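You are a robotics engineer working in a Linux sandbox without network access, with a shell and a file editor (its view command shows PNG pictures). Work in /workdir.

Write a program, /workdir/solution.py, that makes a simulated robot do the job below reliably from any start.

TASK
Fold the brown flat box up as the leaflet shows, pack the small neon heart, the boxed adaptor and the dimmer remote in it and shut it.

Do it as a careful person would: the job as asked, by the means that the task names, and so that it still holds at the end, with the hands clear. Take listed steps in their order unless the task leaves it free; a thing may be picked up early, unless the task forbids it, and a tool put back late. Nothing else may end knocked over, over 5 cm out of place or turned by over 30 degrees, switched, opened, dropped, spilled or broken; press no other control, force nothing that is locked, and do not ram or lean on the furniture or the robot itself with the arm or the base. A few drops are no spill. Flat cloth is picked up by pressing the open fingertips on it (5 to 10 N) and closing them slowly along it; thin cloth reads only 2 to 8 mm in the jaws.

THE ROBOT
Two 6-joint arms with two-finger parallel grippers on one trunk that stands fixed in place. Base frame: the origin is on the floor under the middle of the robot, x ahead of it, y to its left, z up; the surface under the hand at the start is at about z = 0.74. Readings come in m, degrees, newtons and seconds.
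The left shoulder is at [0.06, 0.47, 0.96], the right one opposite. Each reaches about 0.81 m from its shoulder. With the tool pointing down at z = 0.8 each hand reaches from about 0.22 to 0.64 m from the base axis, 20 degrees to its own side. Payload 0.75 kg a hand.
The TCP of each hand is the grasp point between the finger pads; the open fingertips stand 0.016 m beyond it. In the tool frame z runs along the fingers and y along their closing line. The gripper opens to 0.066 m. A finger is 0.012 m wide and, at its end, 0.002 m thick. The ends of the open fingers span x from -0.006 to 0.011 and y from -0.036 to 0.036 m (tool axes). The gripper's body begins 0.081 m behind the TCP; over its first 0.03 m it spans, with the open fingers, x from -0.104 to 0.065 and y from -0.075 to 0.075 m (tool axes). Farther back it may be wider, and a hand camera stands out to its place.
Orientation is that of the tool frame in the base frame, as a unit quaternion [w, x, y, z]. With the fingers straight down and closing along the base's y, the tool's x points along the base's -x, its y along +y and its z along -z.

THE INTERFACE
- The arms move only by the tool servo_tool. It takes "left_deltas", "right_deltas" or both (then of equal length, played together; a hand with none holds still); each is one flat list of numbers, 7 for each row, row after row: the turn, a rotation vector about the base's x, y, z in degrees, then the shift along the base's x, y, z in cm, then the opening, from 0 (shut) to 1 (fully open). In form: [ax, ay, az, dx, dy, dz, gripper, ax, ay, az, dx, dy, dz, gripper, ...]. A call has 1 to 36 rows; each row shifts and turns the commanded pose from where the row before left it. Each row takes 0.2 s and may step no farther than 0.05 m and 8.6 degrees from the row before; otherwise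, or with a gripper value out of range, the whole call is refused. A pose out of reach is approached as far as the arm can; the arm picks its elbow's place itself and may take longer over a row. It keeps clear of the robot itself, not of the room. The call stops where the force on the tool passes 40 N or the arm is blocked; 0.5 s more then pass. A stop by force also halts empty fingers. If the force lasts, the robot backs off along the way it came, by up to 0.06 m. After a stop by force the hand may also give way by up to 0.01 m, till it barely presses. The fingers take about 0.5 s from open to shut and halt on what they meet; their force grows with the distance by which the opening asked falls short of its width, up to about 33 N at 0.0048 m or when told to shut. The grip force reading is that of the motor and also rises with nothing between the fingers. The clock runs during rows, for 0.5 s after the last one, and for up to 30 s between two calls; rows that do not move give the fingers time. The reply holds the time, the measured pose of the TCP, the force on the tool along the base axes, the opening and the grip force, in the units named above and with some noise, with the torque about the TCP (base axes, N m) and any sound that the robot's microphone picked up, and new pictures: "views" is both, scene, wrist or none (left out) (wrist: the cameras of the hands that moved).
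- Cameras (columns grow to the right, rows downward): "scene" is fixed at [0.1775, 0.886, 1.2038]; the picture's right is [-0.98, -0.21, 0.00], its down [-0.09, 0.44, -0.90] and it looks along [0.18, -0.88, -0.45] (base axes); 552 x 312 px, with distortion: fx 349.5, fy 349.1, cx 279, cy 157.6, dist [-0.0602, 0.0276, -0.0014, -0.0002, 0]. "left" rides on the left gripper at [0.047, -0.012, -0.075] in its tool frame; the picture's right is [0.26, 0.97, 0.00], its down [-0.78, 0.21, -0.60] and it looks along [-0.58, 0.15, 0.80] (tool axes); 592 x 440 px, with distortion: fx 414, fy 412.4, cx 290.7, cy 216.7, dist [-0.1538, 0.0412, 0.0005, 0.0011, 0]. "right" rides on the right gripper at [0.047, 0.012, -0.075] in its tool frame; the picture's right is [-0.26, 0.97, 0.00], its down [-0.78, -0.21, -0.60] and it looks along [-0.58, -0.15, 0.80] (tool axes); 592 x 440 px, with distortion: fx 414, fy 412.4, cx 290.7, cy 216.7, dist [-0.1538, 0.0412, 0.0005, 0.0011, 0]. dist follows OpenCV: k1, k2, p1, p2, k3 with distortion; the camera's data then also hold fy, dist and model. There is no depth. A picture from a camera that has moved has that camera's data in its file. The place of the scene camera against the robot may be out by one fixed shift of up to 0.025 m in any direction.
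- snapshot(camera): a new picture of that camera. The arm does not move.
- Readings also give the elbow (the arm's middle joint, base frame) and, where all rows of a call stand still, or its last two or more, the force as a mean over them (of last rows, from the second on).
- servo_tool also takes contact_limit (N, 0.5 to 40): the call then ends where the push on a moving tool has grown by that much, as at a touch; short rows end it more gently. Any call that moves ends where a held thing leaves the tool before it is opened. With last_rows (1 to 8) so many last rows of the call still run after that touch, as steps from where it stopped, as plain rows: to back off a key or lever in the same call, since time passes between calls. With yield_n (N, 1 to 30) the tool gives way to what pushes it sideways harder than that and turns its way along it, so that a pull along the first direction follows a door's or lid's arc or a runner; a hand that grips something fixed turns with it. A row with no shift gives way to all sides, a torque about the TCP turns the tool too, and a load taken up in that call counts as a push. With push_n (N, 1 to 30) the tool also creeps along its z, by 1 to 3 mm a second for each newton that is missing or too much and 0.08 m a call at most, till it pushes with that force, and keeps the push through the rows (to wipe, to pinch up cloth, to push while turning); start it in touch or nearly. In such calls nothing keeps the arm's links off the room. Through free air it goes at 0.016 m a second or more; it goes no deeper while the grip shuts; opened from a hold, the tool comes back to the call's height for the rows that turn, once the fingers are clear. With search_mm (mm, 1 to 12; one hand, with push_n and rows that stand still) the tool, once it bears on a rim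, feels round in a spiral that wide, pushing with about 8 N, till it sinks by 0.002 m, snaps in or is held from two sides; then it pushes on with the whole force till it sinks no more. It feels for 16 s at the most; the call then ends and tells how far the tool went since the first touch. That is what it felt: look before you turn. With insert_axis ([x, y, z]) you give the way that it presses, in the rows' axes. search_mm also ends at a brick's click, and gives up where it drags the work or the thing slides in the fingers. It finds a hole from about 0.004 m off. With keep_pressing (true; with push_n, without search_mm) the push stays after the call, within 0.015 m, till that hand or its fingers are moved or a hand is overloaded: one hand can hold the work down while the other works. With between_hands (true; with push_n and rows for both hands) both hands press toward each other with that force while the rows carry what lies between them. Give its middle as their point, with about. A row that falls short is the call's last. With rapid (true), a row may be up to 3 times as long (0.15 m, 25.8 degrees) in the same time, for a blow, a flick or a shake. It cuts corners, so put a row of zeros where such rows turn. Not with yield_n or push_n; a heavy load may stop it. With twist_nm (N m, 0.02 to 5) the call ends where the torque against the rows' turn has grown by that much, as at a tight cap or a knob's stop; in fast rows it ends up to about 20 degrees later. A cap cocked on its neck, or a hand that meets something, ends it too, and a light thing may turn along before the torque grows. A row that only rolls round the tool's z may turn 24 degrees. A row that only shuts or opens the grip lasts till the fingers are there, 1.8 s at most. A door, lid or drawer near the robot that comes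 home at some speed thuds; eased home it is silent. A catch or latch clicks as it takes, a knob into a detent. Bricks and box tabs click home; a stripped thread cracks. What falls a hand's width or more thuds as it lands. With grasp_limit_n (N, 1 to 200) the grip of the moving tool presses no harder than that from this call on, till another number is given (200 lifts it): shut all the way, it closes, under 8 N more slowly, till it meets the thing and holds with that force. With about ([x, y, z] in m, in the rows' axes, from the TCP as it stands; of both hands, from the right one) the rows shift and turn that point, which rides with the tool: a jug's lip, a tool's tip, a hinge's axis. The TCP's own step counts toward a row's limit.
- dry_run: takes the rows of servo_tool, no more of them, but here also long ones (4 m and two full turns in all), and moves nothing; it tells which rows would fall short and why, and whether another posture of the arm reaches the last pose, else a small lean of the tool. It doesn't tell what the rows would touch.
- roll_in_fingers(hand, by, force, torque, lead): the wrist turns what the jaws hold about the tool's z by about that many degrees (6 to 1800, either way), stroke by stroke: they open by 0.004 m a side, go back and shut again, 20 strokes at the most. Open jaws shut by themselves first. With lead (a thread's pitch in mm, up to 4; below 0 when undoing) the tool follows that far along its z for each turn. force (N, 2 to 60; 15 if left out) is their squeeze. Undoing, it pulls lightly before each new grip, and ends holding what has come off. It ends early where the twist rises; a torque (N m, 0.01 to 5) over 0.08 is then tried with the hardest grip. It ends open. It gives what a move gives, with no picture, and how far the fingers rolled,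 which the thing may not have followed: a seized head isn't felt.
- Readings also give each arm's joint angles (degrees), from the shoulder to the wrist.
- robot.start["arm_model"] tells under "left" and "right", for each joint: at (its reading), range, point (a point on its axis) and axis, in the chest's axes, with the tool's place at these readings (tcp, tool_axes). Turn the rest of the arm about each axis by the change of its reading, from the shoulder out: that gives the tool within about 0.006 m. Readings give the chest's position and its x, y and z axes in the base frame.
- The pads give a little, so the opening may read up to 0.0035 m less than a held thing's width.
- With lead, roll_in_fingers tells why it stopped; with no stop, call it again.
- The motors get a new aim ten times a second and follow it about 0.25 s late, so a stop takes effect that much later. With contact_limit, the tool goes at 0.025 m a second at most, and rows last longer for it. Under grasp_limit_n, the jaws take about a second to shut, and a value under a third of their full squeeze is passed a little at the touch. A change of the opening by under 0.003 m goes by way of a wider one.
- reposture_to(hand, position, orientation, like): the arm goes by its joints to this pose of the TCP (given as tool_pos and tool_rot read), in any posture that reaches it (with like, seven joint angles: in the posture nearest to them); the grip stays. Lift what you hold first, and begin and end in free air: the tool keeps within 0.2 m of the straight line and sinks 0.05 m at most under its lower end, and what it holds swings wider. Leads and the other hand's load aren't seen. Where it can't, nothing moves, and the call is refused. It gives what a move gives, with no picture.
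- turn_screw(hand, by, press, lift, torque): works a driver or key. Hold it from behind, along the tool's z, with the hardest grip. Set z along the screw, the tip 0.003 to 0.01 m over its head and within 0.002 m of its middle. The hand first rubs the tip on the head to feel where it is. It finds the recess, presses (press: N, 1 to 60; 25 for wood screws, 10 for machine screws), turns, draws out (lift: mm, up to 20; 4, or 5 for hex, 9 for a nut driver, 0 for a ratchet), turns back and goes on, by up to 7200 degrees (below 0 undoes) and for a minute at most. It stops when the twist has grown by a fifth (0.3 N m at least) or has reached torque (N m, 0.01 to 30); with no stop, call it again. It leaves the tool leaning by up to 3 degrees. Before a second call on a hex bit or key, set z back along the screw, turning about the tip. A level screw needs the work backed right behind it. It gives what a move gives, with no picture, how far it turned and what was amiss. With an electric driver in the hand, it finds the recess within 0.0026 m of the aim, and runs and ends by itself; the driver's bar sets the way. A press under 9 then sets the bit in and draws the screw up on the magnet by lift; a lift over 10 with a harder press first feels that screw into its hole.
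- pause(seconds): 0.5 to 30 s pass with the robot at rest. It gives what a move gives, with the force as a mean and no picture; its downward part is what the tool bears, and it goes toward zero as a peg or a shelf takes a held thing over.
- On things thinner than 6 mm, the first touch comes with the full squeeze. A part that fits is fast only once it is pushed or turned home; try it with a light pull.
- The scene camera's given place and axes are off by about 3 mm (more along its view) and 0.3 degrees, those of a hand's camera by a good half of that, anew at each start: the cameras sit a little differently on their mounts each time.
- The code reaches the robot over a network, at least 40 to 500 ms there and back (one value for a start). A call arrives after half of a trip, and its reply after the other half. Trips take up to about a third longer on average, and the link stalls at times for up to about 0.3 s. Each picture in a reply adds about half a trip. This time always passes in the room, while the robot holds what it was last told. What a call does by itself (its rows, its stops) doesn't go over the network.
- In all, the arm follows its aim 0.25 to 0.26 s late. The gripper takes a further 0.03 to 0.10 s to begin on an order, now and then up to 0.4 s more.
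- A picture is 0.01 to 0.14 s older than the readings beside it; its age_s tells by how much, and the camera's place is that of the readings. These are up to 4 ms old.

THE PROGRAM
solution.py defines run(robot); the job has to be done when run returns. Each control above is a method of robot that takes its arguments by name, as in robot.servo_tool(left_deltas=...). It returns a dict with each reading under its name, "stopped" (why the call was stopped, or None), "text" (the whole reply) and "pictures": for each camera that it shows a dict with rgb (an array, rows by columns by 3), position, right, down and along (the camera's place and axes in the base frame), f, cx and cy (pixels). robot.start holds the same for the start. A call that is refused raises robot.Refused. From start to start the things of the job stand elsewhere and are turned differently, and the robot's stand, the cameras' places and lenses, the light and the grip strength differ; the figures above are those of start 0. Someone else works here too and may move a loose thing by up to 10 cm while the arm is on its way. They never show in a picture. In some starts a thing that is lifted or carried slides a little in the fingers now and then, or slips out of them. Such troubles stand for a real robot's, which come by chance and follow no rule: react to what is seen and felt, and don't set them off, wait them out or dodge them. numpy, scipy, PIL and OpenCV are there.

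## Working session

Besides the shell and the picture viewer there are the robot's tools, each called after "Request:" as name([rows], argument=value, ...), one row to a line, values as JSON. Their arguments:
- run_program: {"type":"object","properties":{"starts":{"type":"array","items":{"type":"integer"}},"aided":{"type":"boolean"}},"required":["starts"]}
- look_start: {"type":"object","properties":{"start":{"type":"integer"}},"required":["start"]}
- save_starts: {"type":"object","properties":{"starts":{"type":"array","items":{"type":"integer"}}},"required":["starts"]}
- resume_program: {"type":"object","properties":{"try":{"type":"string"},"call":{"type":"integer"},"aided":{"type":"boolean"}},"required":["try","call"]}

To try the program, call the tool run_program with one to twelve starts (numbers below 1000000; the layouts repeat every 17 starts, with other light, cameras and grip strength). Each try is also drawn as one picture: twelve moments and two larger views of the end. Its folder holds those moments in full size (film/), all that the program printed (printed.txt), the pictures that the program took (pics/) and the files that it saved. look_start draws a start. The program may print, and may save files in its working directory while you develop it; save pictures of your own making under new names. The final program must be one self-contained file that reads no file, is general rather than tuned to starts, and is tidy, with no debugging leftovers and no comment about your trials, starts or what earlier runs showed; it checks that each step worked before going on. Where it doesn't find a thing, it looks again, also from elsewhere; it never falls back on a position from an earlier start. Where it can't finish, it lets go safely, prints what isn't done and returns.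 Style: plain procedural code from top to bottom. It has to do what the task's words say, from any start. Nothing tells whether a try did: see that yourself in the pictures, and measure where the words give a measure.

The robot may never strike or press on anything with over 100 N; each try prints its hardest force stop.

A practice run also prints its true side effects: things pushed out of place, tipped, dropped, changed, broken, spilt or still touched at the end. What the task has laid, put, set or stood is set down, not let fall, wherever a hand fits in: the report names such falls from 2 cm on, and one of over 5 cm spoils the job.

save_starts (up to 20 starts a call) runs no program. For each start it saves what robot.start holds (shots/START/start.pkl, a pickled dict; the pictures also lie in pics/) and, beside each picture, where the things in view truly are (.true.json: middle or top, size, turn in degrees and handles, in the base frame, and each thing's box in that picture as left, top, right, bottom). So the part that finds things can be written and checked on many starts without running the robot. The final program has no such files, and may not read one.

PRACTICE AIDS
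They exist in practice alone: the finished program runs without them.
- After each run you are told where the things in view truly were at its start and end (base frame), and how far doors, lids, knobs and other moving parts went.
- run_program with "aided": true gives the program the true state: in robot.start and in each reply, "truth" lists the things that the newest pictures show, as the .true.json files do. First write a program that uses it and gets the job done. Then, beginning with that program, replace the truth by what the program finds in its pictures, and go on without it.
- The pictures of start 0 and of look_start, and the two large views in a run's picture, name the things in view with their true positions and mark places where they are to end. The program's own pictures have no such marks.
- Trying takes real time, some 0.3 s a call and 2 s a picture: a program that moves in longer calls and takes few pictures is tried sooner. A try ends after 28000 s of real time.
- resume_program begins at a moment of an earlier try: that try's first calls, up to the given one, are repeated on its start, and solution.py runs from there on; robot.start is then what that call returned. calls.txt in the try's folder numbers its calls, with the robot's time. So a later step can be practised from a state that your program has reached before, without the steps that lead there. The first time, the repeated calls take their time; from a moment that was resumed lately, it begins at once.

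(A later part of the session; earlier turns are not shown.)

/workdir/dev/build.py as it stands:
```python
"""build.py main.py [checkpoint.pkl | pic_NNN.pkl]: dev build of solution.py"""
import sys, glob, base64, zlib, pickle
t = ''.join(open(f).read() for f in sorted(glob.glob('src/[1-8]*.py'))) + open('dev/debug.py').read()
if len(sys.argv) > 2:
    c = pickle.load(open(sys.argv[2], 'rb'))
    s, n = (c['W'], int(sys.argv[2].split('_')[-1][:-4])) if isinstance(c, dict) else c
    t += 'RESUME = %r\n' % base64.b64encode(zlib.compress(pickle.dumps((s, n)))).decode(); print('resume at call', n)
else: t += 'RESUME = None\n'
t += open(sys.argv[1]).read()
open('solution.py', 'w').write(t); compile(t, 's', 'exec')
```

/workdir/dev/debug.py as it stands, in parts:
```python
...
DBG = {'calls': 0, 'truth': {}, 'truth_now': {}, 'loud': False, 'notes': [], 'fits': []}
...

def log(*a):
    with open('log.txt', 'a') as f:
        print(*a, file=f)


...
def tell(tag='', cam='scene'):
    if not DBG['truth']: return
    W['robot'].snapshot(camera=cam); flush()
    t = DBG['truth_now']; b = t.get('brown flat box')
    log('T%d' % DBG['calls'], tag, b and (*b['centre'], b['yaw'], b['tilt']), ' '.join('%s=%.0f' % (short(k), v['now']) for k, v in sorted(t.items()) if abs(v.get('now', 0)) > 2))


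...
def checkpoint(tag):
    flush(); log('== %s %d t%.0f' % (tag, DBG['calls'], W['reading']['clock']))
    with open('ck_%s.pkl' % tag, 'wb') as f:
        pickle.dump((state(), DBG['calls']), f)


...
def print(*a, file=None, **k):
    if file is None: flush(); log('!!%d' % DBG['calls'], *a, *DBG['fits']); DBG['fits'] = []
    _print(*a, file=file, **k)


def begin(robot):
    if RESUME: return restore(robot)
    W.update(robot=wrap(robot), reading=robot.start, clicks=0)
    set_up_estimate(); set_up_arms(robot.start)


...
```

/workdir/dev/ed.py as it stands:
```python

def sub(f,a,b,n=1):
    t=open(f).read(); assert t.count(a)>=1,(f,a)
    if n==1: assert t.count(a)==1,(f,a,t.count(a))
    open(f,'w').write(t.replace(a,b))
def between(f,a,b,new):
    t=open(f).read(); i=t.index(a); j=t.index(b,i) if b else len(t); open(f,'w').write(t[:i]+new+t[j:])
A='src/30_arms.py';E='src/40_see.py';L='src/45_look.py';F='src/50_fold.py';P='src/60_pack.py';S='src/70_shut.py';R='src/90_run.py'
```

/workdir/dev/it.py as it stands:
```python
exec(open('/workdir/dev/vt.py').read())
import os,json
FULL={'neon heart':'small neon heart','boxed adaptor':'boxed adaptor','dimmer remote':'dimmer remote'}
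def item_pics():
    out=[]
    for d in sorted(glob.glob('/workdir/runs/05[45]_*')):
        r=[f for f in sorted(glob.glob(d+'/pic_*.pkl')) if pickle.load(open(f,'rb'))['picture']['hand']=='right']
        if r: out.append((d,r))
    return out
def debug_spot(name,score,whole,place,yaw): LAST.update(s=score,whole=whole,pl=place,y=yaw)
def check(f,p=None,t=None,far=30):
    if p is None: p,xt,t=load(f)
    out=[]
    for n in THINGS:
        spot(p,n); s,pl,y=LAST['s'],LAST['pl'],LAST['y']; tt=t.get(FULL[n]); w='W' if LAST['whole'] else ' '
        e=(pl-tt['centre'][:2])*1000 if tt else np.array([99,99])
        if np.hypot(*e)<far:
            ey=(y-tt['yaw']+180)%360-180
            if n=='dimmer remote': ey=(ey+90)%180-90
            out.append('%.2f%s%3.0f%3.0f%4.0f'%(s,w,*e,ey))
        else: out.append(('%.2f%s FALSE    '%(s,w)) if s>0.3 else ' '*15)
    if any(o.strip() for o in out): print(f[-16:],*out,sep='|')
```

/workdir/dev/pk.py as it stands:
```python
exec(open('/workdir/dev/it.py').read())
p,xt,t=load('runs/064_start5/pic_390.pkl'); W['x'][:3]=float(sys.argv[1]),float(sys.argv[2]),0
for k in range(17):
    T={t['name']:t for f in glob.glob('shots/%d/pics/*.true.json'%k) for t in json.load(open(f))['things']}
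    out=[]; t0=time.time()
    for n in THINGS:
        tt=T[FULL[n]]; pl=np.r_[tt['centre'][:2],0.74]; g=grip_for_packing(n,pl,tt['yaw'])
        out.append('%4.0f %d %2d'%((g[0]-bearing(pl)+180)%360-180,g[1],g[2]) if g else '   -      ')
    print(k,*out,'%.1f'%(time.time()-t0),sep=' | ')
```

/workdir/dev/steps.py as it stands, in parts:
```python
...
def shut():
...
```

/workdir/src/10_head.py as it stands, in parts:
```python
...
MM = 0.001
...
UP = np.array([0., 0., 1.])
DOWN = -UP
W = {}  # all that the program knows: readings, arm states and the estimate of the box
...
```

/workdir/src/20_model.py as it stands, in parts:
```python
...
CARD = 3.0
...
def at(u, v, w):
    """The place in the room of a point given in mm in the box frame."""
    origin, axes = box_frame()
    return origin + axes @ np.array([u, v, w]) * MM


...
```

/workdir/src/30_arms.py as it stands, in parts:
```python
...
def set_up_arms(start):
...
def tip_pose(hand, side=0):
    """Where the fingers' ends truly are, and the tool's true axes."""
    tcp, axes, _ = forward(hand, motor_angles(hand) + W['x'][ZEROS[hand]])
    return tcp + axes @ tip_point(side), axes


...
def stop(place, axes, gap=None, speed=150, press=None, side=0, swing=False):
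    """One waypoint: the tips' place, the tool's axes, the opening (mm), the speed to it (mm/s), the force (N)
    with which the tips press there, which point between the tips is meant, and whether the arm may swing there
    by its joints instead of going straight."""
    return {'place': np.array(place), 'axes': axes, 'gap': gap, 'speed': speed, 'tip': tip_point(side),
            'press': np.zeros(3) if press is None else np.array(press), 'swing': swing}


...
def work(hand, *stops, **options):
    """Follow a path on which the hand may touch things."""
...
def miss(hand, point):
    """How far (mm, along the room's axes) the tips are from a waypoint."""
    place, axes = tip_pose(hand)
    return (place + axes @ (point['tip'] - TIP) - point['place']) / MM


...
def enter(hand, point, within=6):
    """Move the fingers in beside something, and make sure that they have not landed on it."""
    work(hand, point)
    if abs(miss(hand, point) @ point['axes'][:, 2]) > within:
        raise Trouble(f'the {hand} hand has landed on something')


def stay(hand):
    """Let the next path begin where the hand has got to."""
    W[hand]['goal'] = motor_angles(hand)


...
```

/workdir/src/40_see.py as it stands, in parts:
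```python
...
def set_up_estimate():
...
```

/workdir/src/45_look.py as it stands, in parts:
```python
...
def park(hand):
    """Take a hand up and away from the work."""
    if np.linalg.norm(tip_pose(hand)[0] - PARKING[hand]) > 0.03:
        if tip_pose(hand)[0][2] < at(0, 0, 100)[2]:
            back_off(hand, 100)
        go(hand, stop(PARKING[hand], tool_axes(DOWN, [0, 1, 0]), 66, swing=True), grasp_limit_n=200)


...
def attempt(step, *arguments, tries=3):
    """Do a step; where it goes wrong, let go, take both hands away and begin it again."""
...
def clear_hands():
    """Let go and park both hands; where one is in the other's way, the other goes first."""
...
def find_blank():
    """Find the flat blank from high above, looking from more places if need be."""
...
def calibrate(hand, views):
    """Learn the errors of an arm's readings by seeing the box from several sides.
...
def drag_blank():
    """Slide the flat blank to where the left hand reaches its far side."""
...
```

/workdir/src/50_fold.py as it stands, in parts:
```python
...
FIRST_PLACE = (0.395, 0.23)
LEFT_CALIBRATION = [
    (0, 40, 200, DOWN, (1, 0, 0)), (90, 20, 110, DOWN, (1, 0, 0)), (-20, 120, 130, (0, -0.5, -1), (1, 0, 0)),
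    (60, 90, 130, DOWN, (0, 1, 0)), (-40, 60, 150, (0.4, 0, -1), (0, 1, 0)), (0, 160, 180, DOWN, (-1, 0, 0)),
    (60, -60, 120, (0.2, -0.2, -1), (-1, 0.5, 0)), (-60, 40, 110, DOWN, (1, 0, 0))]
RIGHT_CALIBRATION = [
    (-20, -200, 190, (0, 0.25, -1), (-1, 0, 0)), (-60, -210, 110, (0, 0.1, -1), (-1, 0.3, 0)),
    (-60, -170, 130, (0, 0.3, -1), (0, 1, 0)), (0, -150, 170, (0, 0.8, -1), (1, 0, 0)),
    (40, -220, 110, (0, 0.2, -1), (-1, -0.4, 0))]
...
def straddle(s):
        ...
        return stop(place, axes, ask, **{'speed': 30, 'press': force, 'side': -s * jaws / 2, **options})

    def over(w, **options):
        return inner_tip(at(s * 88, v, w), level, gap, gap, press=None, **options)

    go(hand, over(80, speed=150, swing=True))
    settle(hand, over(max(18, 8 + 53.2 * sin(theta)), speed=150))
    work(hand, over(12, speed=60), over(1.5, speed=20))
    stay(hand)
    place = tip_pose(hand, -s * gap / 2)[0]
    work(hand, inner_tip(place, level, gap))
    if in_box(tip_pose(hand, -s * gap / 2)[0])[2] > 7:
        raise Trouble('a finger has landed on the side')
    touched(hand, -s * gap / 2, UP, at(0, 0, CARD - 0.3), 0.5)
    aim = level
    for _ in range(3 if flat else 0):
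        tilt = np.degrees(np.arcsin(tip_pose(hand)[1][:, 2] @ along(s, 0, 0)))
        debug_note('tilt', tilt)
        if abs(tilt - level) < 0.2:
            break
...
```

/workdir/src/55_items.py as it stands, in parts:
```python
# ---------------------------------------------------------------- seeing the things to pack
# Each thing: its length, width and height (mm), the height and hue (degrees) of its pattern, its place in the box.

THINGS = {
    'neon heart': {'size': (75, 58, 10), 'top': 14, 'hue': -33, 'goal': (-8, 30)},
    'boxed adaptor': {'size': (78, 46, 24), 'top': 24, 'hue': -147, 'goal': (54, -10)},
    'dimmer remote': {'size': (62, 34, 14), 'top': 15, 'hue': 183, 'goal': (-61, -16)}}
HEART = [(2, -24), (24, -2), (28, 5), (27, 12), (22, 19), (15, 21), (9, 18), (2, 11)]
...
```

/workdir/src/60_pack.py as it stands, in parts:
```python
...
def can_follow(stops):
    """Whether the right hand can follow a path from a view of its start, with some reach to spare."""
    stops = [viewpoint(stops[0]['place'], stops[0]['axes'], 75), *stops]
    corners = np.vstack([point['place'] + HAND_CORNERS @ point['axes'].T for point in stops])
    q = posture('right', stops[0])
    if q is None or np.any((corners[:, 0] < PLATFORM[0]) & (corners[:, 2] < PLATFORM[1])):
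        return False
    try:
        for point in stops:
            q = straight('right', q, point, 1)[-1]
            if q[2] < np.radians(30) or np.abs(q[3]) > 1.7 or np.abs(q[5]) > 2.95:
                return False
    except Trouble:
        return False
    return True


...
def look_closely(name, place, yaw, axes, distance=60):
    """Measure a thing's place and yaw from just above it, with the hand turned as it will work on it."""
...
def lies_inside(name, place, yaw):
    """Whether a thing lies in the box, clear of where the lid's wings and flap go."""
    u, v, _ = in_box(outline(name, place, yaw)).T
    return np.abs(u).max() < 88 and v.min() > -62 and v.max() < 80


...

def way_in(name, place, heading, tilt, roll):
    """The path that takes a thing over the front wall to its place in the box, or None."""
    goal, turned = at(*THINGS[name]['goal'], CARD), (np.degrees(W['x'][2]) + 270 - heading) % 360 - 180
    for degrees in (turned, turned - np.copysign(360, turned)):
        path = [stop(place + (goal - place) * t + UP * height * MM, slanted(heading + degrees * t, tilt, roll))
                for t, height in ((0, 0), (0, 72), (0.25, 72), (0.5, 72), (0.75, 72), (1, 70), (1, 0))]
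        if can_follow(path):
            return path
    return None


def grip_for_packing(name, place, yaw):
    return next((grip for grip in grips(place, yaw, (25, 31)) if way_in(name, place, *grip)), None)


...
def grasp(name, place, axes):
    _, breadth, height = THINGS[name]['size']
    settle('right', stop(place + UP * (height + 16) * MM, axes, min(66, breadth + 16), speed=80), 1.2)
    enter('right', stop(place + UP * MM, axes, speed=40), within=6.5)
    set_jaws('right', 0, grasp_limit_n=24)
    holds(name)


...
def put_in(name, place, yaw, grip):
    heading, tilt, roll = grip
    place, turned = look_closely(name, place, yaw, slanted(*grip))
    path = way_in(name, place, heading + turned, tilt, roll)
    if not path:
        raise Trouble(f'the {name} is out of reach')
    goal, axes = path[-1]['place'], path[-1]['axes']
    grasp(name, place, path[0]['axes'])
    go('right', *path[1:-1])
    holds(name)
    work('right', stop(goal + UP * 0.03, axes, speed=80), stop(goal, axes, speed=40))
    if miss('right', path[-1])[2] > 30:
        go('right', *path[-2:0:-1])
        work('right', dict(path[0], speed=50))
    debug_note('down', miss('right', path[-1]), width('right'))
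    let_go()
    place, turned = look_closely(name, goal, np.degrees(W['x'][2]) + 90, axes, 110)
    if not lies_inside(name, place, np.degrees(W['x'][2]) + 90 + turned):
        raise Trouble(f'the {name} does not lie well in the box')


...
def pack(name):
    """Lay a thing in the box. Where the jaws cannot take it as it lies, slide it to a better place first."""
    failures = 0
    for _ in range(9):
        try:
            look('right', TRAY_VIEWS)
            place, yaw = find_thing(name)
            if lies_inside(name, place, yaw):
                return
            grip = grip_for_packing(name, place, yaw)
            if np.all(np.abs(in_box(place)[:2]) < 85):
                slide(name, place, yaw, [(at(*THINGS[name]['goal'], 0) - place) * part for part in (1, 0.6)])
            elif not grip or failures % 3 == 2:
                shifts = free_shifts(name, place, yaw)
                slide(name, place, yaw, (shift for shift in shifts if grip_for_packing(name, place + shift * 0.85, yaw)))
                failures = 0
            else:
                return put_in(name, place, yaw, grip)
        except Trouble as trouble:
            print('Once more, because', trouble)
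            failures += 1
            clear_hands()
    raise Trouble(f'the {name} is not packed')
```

Request:
resume_program(try="064_start5", call=382, aided=true)

```text
start 5: the program ran to its end; ended at 1031 s after 141 calls; force stops 0; side effects: none; picture: runs/065_start5/film.png
truly, at the start (base frame, m): brown flat box middle [0.328, 0.222, 0.741], turned -36.0 degrees; small neon heart middle [0.538, 0.046, 0.749], turned 112.0 degrees; brown flat box inside top [0.329, 0.223, 0.743], turned -36.0 degrees; boxed adaptor middle [0.353, -0.083, 0.752], turned -92.0 degrees; dimmer remote middle [0.247, -0.056, 0.748], turned -119.0 degrees; brown flat box lid middle [0.453, 0.392, 0.741], turned to 0.0 degrees (shut 90.0, open 0.0); brown flat box right front ear middle [0.365, 0.062, 0.741], turned to -0.0 degrees (shut 90.0, open 0.0); brown flat box back wall middle [0.392, 0.309, 0.741], turned to -0.0 degrees (shut 90.0, open 0.0); brown flat box left lid wing middle [0.364, 0.461, 0.741], turned to 0.0 degrees (shut 90.0, open 0.0); brown flat box lid flap middle [0.511, 0.472, 0.741], turned to 0.0 degrees (shut 90.0, open 0.0); brown flat box right lid wing middle [0.545, 0.329, 0.741], turned to 0.0 degrees (shut 90.0, open 0.0); brown flat box left back ear middle [0.292, 0.381, 0.741], turned to 0.0 degrees (shut 90.0, open 0.0); brown flat box inner wall middle [0.23, 0.086, 0.741], turned to -0.0 degrees (shut 90.0, open 0.0); brown flat box right back ear middle [0.491, 0.236, 0.741], turned to 0.0 degrees (shut 90.0, open 0.0); brown flat box wall top middle [0.247, 0.11, 0.741], turned to -0.0 degrees (shut 90.0, open 0.0); brown flat box front wall middle [0.265, 0.134, 0.741], turned to -0.0 degrees (shut 90.0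, open 0.0)
truly, at the end (base frame, m): brown flat box middle [0.344, 0.051, 0.741], turned -2.0 degrees; small neon heart middle [0.334, 0.089, 0.752], turned 81.0 degrees; boxed adaptor middle [0.39, 0.042, 0.755], turned -94.0 degrees; brown flat box wall top middle [0.341, -0.028, 0.795], turned to 87.7 degrees (shut 90.0, open 0.0); brown flat box front wall middle [0.341, -0.031, 0.768], turned to 89.5 degrees (shut 90.0, open 0.0); brown flat box lid flap middle [0.341, -0.02, 0.772], turned to 86.8 degrees (shut 90.0, open 0.0); brown flat box inner wall middle [0.341, -0.024, 0.769], turned to 91.7 degrees (shut 90.0, open 0.0); brown flat box right front ear middle [0.408, -0.03, 0.768], turned to 89.6 degrees (shut 90.0, open 0.0); brown flat box lid middle [0.344, 0.058, 0.794], turned to 92.6 degrees (shut 90.0, open 0.0); brown flat box left lid wing middle [0.251, 0.058, 0.774], turned to 88.0 degrees (shut 90.0, open 0.0); brown flat box left side middle [0.247, 0.054, 0.768], turned to 89.3 degrees (shut 90.0, open 0.0); brown flat box right lid wing middle [0.436, 0.052, 0.774], turned to 88.0 degrees (shut 90.0, open 0.0); brown flat box right side middle [0.44, 0.048, 0.768], turned to 89.3 degrees (shut 90.0, open 0.0); brown flat box left back ear middle [0.279, 0.131, 0.768], turned to 89.4 degrees (shut 90.0, open 0.0); brown flat box back wall middle [0.346, 0.133, 0.768], turned to 87.6 degrees (shut 90.0, open 0.0); brown flat box right back ear middle [0.414, 0.127, 0.768], turned to 89.4 degrees (shut 90.0, open 0.0)
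truly, parts that move: brown flat box lid turns from 90 (shut) to 0 (open) degrees: 0 at the start, -0.5 to 92.6 on the way, 92.6 at the end; brown flat box right front ear turns from 90 (shut) to 0 (open) degrees: -0 at the start, -0 to 90.9 on the way, 89.6 at the end; brown flat box back wall turns from 90 (shut) to 0 (open) degrees: -0 at the start, -0 to 90.5 on the way, 87.6 at the end; brown flat box left lid wing turns from 90 (shut) to 0 (open) degrees: 0 at the start, 0 to 151.1 on the way, 88 at the end; brown flat box lid flap turns from 90 (shut) to 0 (open) degrees: 0 at the start, -29.7 to 120.1 on the way, 86.8 at the end; brown flat box right lid wing turns from 90 (shut) to 0 (open) degrees: 0 at the start, -0.2 to 149.1 on the way, 88 at the end; brown flat box left back ear turns from 90 (shut) to 0 (open) degrees: 0 at the start, 0 to 90.1 on the way, 89.4 at the end; brown flat box inner wall turns from 90 (shut) to 0 (open) degrees: -0 at the start, -0 to 92.2 on the way, 91.7 at the end
Once more, because the right hand cannot reach [0.5 0.  0.8]
```

```bash
cd /workdir; dev/lg 065; tail -5 runs/065*/printed.txt
```

```text
--- runs/065_start5
== 8 382 t747
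>> pack
L385 t754 (0.352 0.068 -1) e(7 1 1) r149:0.99
S389  heart 0.76W (0.543 0.046 112) e(5 0 0)
S401  heart 0.60W (0.543 0.045 109) e(5 -1 -3)
!!404  the right hand cannot reach [0.5 0.  0.8]
L414 t819 (0.352 0.068 -1) e(7 1 1) r148:0.97
S418  heart 0.75W (0.537 0.044 106) e(5 1 1)
S430  heart 0.61W (0.537 0.045 105) e(5 1 0)
    slide [-40.  -69.3   0. ] 34 [ 1.9  1.  12. ]
L438 t863 (0.352 0.068 -1) e(7 0 1) r155:0.97
S440  heart 0.72W (0.488 -0.033 107) e(6 -1 2)
S442  heart 0.76W (0.490 -0.033 107) e(7 -1 2)
    jaws 56.9 jaws 56.9 down [2.1 1.6 6.6] 56.9
S451  heart 0.83W (0.347 0.103 90) e(7 3 3)
L453 t888 (0.352 0.068 -1) e(7 0 1) r164:0.98
S455 daptor 0.78W (0.363 -0.117 270) e(9 -2 0)
S457 daptor 0.76W (0.362 -0.116 270) e(9 -1 0)
    jaws 45.2 jaws 45.2 down [-2.  -0.2  1.6] 45.2
S469 daptor 0.76W (0.407 0.059 269) e(9 1 1)
L471 t915 (0.359 0.067 1) e(6 2 0) r172:0.98
S473 remote 0.69W (0.250 -0.105 244) e(8 -3 1)
S475 remote 0.87W (0.250 -0.102 244) e(8 1 1)
    jaws 33.1 jaws 33.1 down [5.1 4.8 9. ] 33.1
S485 remote 0.90W (0.304 0.053 278) e(6 0 0)
== 9 485 t943
>> shut
L488 t949 (0.352 0.065 -2) e(7 3 0) back=38/39 lid=5/4 l251:1.00
L491 t954 (0.351 0.062 -2) e(6 0 0) r150:0.97
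T497 behind (0.346, 0.057, 0.741, -2.0, 0) back=90 be+=90 be-=90 flap=50 front=90 fre+=90 fre-=90 inner=92 lid=48 top=87 wing+=88
L500 t984 (0.351 0.054 -2) e(6 -0 0) lid=48/47 flap=48/50 r147:0.99
T504 bent (0.345, 0.054, 0.741, -2.0, 0) back=86 be+=89 be-=89 flap=117 front=90 fre+=90 inner=92 lid=61 top=87 wing+=88 wing-=87
T506 in (0.346, 0.055, 0.741, -2.0, 0) back=87 be+=89 be-=89 flap=120 front=90 fre+=90 fre-=90 inner=92 lid=84 top=87 wing+=88
T508 let (0.345, 0.055, 0.741, -2.0, 0) back=88 be+=89 be-=89 flap=92 front=90 fre+=90 fre-=90 inner=92 lid=86 top=87 wing+=88
L513 t1005 (0.351 0.055 -2) e(6 0 0) flap=70/89 r129:0.99
L522 t1030 (0.349 0.052 -1) e(5 1 1) flap=70/87 r127:0.98
== 10 522 t1030
>> end
T523 end (0.344, 0.051, 0.741, -2.0, 0) back=88 be+=89 be-=89 flap=87 front=90 fre+=90 inner=92 lid=93 side+=89 side-=89 top=88 wing+=88 wing-=88
Once more, because the right hand cannot reach [0.5 0.  0.8]
```

```bash
cd /workdir; grep -E '^#(40[2-5]|43[1-6]|44[3-9]|45[8-9]|46[0-7]|47[6-9]|48[0-3]) ' runs/065_start5/moves.txt | cut -c1-120
```

```text
#402 t801 r [191.1 -18.5  41.7] e[-0.8 -0.5 -3.3] F[-6. -6.  0.] w2.3 N0 
#403 t802 r [192.8 -17.1  29.8] e[0.8 0.8 1.8] F[-5. -5. -0.] w2.3 N0 
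#404 t804 r [195.2 -16.8  11.3] e[3.2 1.2 4.3] F[-3. -4.  3.] w2.3 N0 
#405 t805 l [-31.5 353.4 240.6] e[-1.   0.3 -0.8] F[ 3. -0. -0.] w65.5 N0 
#431 t854 r [186.1 -18.1  37.6] e[-0.3  0.3 -7.4] F[-6. -6.  2.] w2.3 N0 
#432 t854 r [186.1 -17.5  28.6] e[-0.3  1.   0.6] F[0. 1. 1.] w2.3 N0 
#433 t856 r [188.3 -17.9  12. ] e[1.9 0.6 5. ] F[-4. -5.  3.] w2.3 N0 
#434 t857 r [187.2 -19.6  11.1] e[-1.  -1.6 -0.9] F[-1. -1. 10.] w2.3 N0 
#435 t859 r [145.6 -90.4  11.2] e[-4.3 -2.3 -0.9] F[4. 5. 7.] w2.3 N0 
#436 t861 r [148.1 -90.1  85.3] e[2.5 0.4 4.1] F[-1.  0. -2.] w2.3 N0 
#443 t872 r [139.3 -98.1  24.9] e[-1.  -0.5 -1.1] F[-5. -5.  1.] w65.9 N0 
#444 t874 r [143.1 -95.1   6.4] e[2.8 2.5 5.4] F[1. 1. 1.] w65.9 N0 
#445 t876 r [142.9 -95.1   5.9] e[2.5 2.5 4.9] F[-0. -1.  3.] w56.9 N19 
#446 t878 r [-8.1 28.5 71.4] e[-0.1 -1.5 -1.6] F[-3. -6. -1.] w56.9 N20 
#447 t880 r [-6.  31.6  9.6] e[2.  1.6 6.6] F[-3. -5.  5.] w56.9 N19 
#448 t882 r [-5.1 31.4  8.9] e[ 0.9 -0.2 -0.7] F[-2. -3.  1.] w65.9 N0 
#449 t884 r [-3.3 31.8 94.8] e[2.7 0.1 0.2] F[-0. -1. -1.] w65.9 N0 
#458 t897 r [  14.1 -184.5   39.1] e[-1.1 -0.9 -0.9] F[-2. -1.  1.] w61.6 N0 
#459 t898 r [  13.2 -182.8   39.3] e[-2.   0.8 -0.7] F[-2. -2.  2.] w61.6 N0 
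#460 t899 r [  17.1 -183.4   39.6] e[ 1.9  0.2 -0.4] F[-0.  0. -1.] w61.6 N0 
#461 t900 r [  15.  -185.3   41.2] e[-0.2 -1.7  1.2] F[ 2.  2. -2.] w61.6 N0 
#462 t901 r [  16.2 -184.3   -0. ] e[ 1.  -0.7 -1. ] F[-2. -4.  5.] w61.6 N0 
#463 t903 r [  14.4 -182.5   -0.1] e[-0.8  1.1 -1.1] F[-3. -3.  4.] w45.2 N20 
#464 t906 r [ 53.8 -13.7  62.8] e[ -0.2  -3.7 -10.2] F[-4. -4.  0.] w45.2 N20 
#465 t908 r [ 52.  -10.3   4.6] e[-2.  -0.3  1.6] F[-3. -4.  1.] w45.2 N20 
#466 t910 r [51.1 -8.   3.9] e[-0.9  2.2 -0.7] F[ 3.  3. -0.] w54.2 N1 
#467 t911 r [51.  -8.2 90.1] e[-1.   2.   0.6] F[ 0.  0. -2.] w54.2 N0 
#476 t925 r [-114.7 -168.8   29. ] e[-1.6 -2.2 -1. ] F[0. 1. 1.] w49.9 N0 
#477 t926 r [-113.  -166.    29.1] e[ 0.1  0.6 -0.9] F[-2. -4.  0.] w49.9 N0 
#478 t927 r [-110.8 -163.9    3.3] e[2.4 2.7 2.3] F[-0. -1.  1.] w49.9 N0 
#479 t929 r [-111.7 -164.8    1.4] e[1.4 1.8 0.4] F[1. 2. 3.] w33.1 N22 
#480 t936 r [-61.1 -17.8  70.4] e[-0.1 -1.8 -2.6] F[-2. -3. -0.] w33.1 N23 
#481 t938 r [-55.8 -11.3  12. ] e[5.2 4.7 9. ] F[-2. -4.  7.] w33.1 N20 
#482 t940 r [-55.  -11.1  10.8] e[ 0.8  0.2 -1.3] F[-1. -2.  1.] w41.7 N0 
#483 t941 r [-54.6  -9.1  97.4] e[1.2 2.3 0.3] F[-0.  0. -3.] w41.7 N0 
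```

View /workdir/runs/065_start5/film.png

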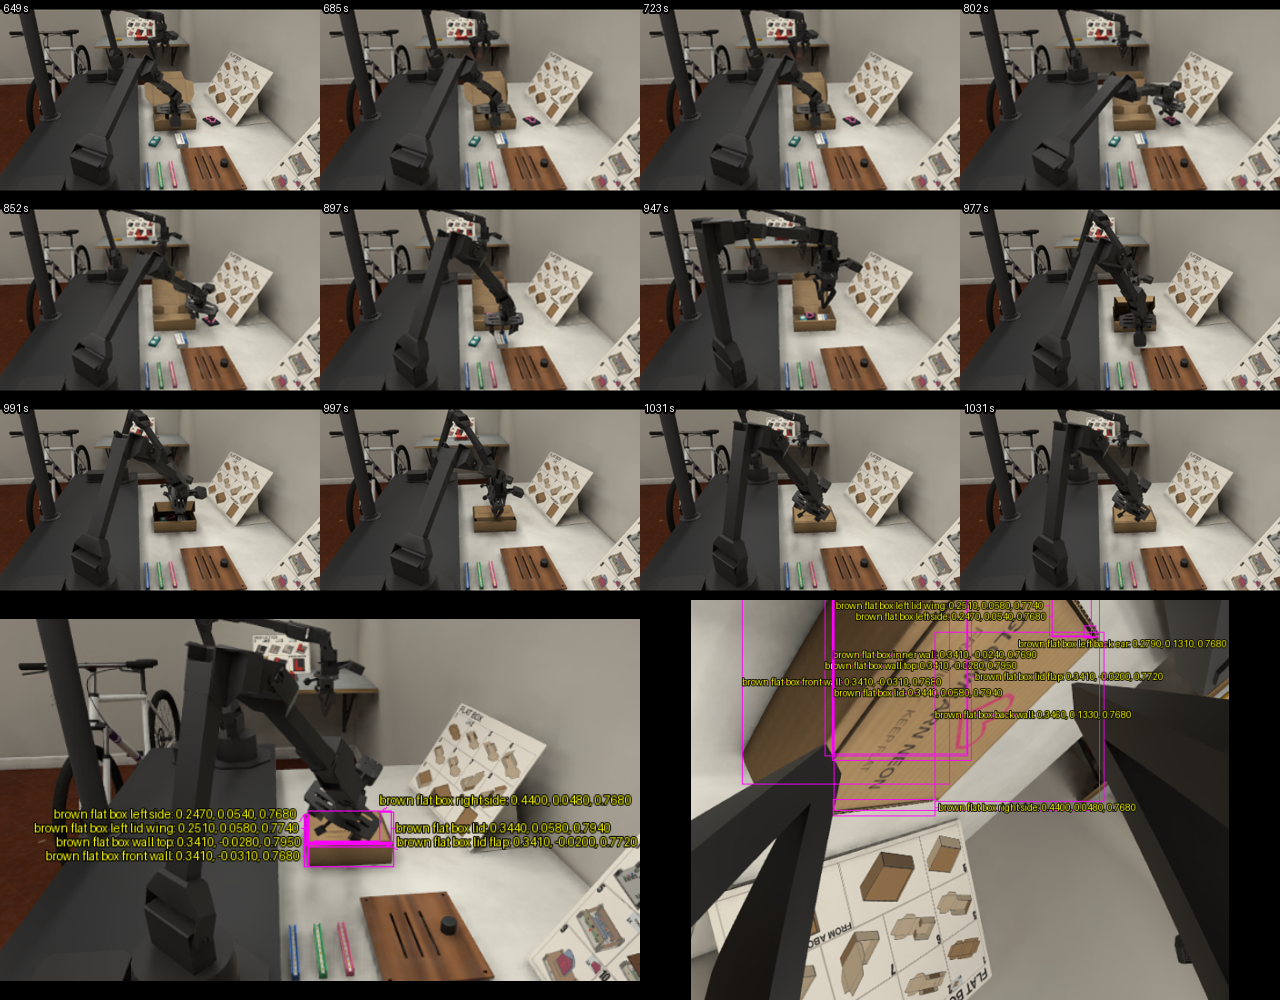

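```bash
cd /workdir; python3 - <<'E'
exec(open('dev/ed.py').read())
I='src/55_items.py'
sub(I,"'goal': (-8, 30)","'goal': (-33, 34), 'heading': 90"); sub(I,"'goal': (54, -10)","'goal': (40, 2), 'heading': 90"); sub(I,"'goal': (-61, -16)","'goal': (-36, -29), 'heading': 0")
sub(I,"# Each thing: its length, width and height (mm), the height and hue (degrees) of its pattern, its place in the box.",
"# Each thing: its length, width and height (mm), the height and hue (degrees) of the pattern on its top,\n# and the place and heading that it is to have in the box.")
sub(L,"""    stay(hand)
    place = tip_pose(hand)[0]
    work(hand, stop(place, axes, press=DOWN * force))
    return place""","""    stay(hand)
    place, axes = tip_pose(hand)
    work(hand, stop(place, axes, press=DOWN * force))
    return place""")
sub(P,"q[2] < np.radians(30)","q[2] < np.radians(34)")
sub(P,"""    goal, turned = at(*THINGS[name]['goal'], CARD), (np.degrees(W['x'][2]) + 270 - heading) % 360 - 180
""","""    goal, yaw = goal_of(name)
    turned = (yaw - heading + 180) % 360 - 180
""")
sub(P,"((0, 0), (0, 72), (0.25, 72), (0.5, 72), (0.75, 72), (1, 70), (1, 0))","((0, 0), (0, 77), (0.25, 77), (0.5, 77), (0.75, 77), (1, 74), (1, -3))")
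sub(P,"def way_in(","""def goal_of(name):
    return at(*THINGS[name]['goal'], CARD), np.degrees(W['x'][2]) + THINGS[name]['heading']


def way_in(""")
sub(P,"(25, 31)","(14, 25, 31)")
sub(P,"    enter('right', stop(place + UP * MM, axes, speed=40), within=6.5)\n","    enter('right', stop(place - UP * 3 * MM, axes, speed=40), within=10)\n")
sub(P,"""    goal, axes = path[-1]['place'], path[-1]['axes']
    grasp(name, place, path[0]['axes'])""","""    grasp(name, place, path[0]['axes'])""")
sub(P,"""    work('right', stop(goal + UP * 0.03, axes, speed=80), stop(goal, axes, speed=40))
    if miss('right', path[-1])[2] > 30:""","""    work('right', dict(path[-1], speed=50))
    if miss('right', path[-1])[2] > 33:""")
sub(P,"""    place, turned = look_closely(name, goal, np.degrees(W['x'][2]) + 90, axes, 110)
    if not lies_inside(name, place, np.degrees(W['x'][2]) + 90 + turned):""","""    goal, yaw = goal_of(name)
    place, turned = look_closely(name, goal, yaw, path[-1]['axes'], 110)
    if not lies_inside(name, place, yaw + turned):""")
sub(P,"[(at(*THINGS[name]['goal'], 0) - place) * part for part in (1, 0.6)]","[(goal_of(name)[0] - place) * [part, part, 0] for part in (1, 0.6)]")
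E
cat > src/90_run.py <<'E'


# ---------------------------------------------------------------- the job

def find_box():
    find_blank()
    drag_blank()
    calibrate('left', LEFT_CALIBRATION)


def calibrate_right():
    park('left')
    calibrate('right', RIGHT_CALIBRATION)
    park('right')


STEPS = [
    ('finding the flat box', find_box),
    ('folding up the far side', fold_side, 1),
    ('setting the box straight', move_box, 1, FIRST_PLACE),
    ('folding up the near side', fold_side, -1),
    ('bringing the box nearer', move_box, -1, (0.36, 0.23)),
    ('checking the right arm against the box', calibrate_right),
    ('folding in the far front ear', fold_ear, 1, -1),
    ('folding in the near front ear', fold_ear, -1, -1),
    ('raising the front wall', raise_front),
    ('bringing the box between the hands', move_box, -1, (0.35, 0.09)),
    ('locking the front wall', lock_front),
    ('folding in the far back ear', fold_ear, 1, 1),
    ('folding in the near back ear', fold_ear, -1, 1),
    ('raising the back wall', raise_back),
    ('folding the far wing', fold_wing, 1),
    ('folding the near wing', fold_wing, -1),
    ('folding the flap', fold_flap),
    *[('packing the ' + name, pack, name) for name in THINGS],
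    ('shutting the box', shut_box)]


def run(robot):
    W.update(robot=robot, reading=robot.start, clicks=0)
    set_up_estimate()
    set_up_arms(robot.start)
    done = 0
    try:
        for _, step, *arguments in STEPS:
            attempt(step, *arguments)
            done += 1
        print('The box is folded, packed and shut.')
    except (Trouble, robot.Refused) as trouble:
        print(f'Stopped, because {trouble}. Not done:', ', '.join(step[0] for step in STEPS[done:]))
    try:
        clear_hands()
    except (Trouble, robot.Refused) as trouble:
        print('Not done: taking the hands clear, because', trouble)
E
cat > dev/k3.py <<'E'
import traceback
def run(robot):
    begin(robot)
    try:
        for n, (text, step, *arguments) in enumerate(STEPS):
            if n >= W.get('step', 0):
                W['step'] = n; checkpoint('%02d' % n); log('>>', text)
                attempt(step, *arguments)
        W['step'] = 99; checkpoint('99'); log('DONE')
    except Trouble as t: print('gave up', t)
    except Exception: print(traceback.format_exc()[-700:])
    try: clear_hands()
    except Trouble as t: print('not clear', t)
    tell('end')
E
python3 - <<'E'
exec(open('/workdir/dev/ed.py').read())
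sub('/workdir/dev/build.py',"""for f in sorted(glob.glob('src/[1-8]*.py'))) + open""","""for f in sorted(glob.glob('src/[1-9]*.py'))).split('def run(')[0] + open""")
sub('/workdir/dev/debug.py',"log('== %s %d t%.0f' % (tag, DBG['calls'], W['reading']['clock']))","log('== %s %d t%.0f' % (tag, DBG['calls'], W['reading']['clock']), end=' ')")
sub('/workdir/dev/debug.py',"def log(*a):\n    with open('log.txt', 'a') as f:\n        print(*a, file=f)","def log(*a, **k):\n    with open('log.txt', 'a') as f:\n        print(*a, file=f, **k)")
E
python3 dev/pk.py 0.35 0.09 | paste - -;  python3 dev/pk.py 0.36 0.10 | grep -c -- '-   '; python3 dev/build.py dev/k3.py
```

```text
0 |   18 25  1 |   53 25  1 |   17 14  1 | 0.2	1 |   20 25  1 |   41 25  1 |  -82 14  1 | 0.1
2 |  -22 25  1 |   86 25  1 |  -48 14  1 | 0.1	3 |  -67 25  1 |   81 25  1 |  -87 14  1 | 0.2
4 |   66 25  1 |   34 25  1 |   27 14  1 | 0.1	5 |    -       |   35 25  1 |  175 14 -1 | 0.8
6 |  -35 25  1 |   32 25  1 |  -31 14  1 | 0.1	7 |    -       |   50 25  1 |   79 14  1 | 0.5
8 |    -       |   59 25  1 |   34 14  1 | 0.7	9 |  -11 25  1 |   50 25  1 |   34 14  1 | 0.2
10 |  -75 25  1 |   40 25  1 |   45 14  1 | 0.2	11 |   53 25  1 |    -       |  -75 14  1 | 0.6
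12 |    -       |  -87 25  1 |  142 14  1 | 0.7	13 |  -71 25  1 |  114 25  1 |   60 14  1 | 0.2
14 |  -25 25  1 |   75 25  1 |  -80 14  1 | 0.2	15 |    -       |  -43 25  1 |   35 14  1 | 0.7
16 |  -49 25  1 |  -32 25  1 |   58 14  1 | 0.1	
6
```

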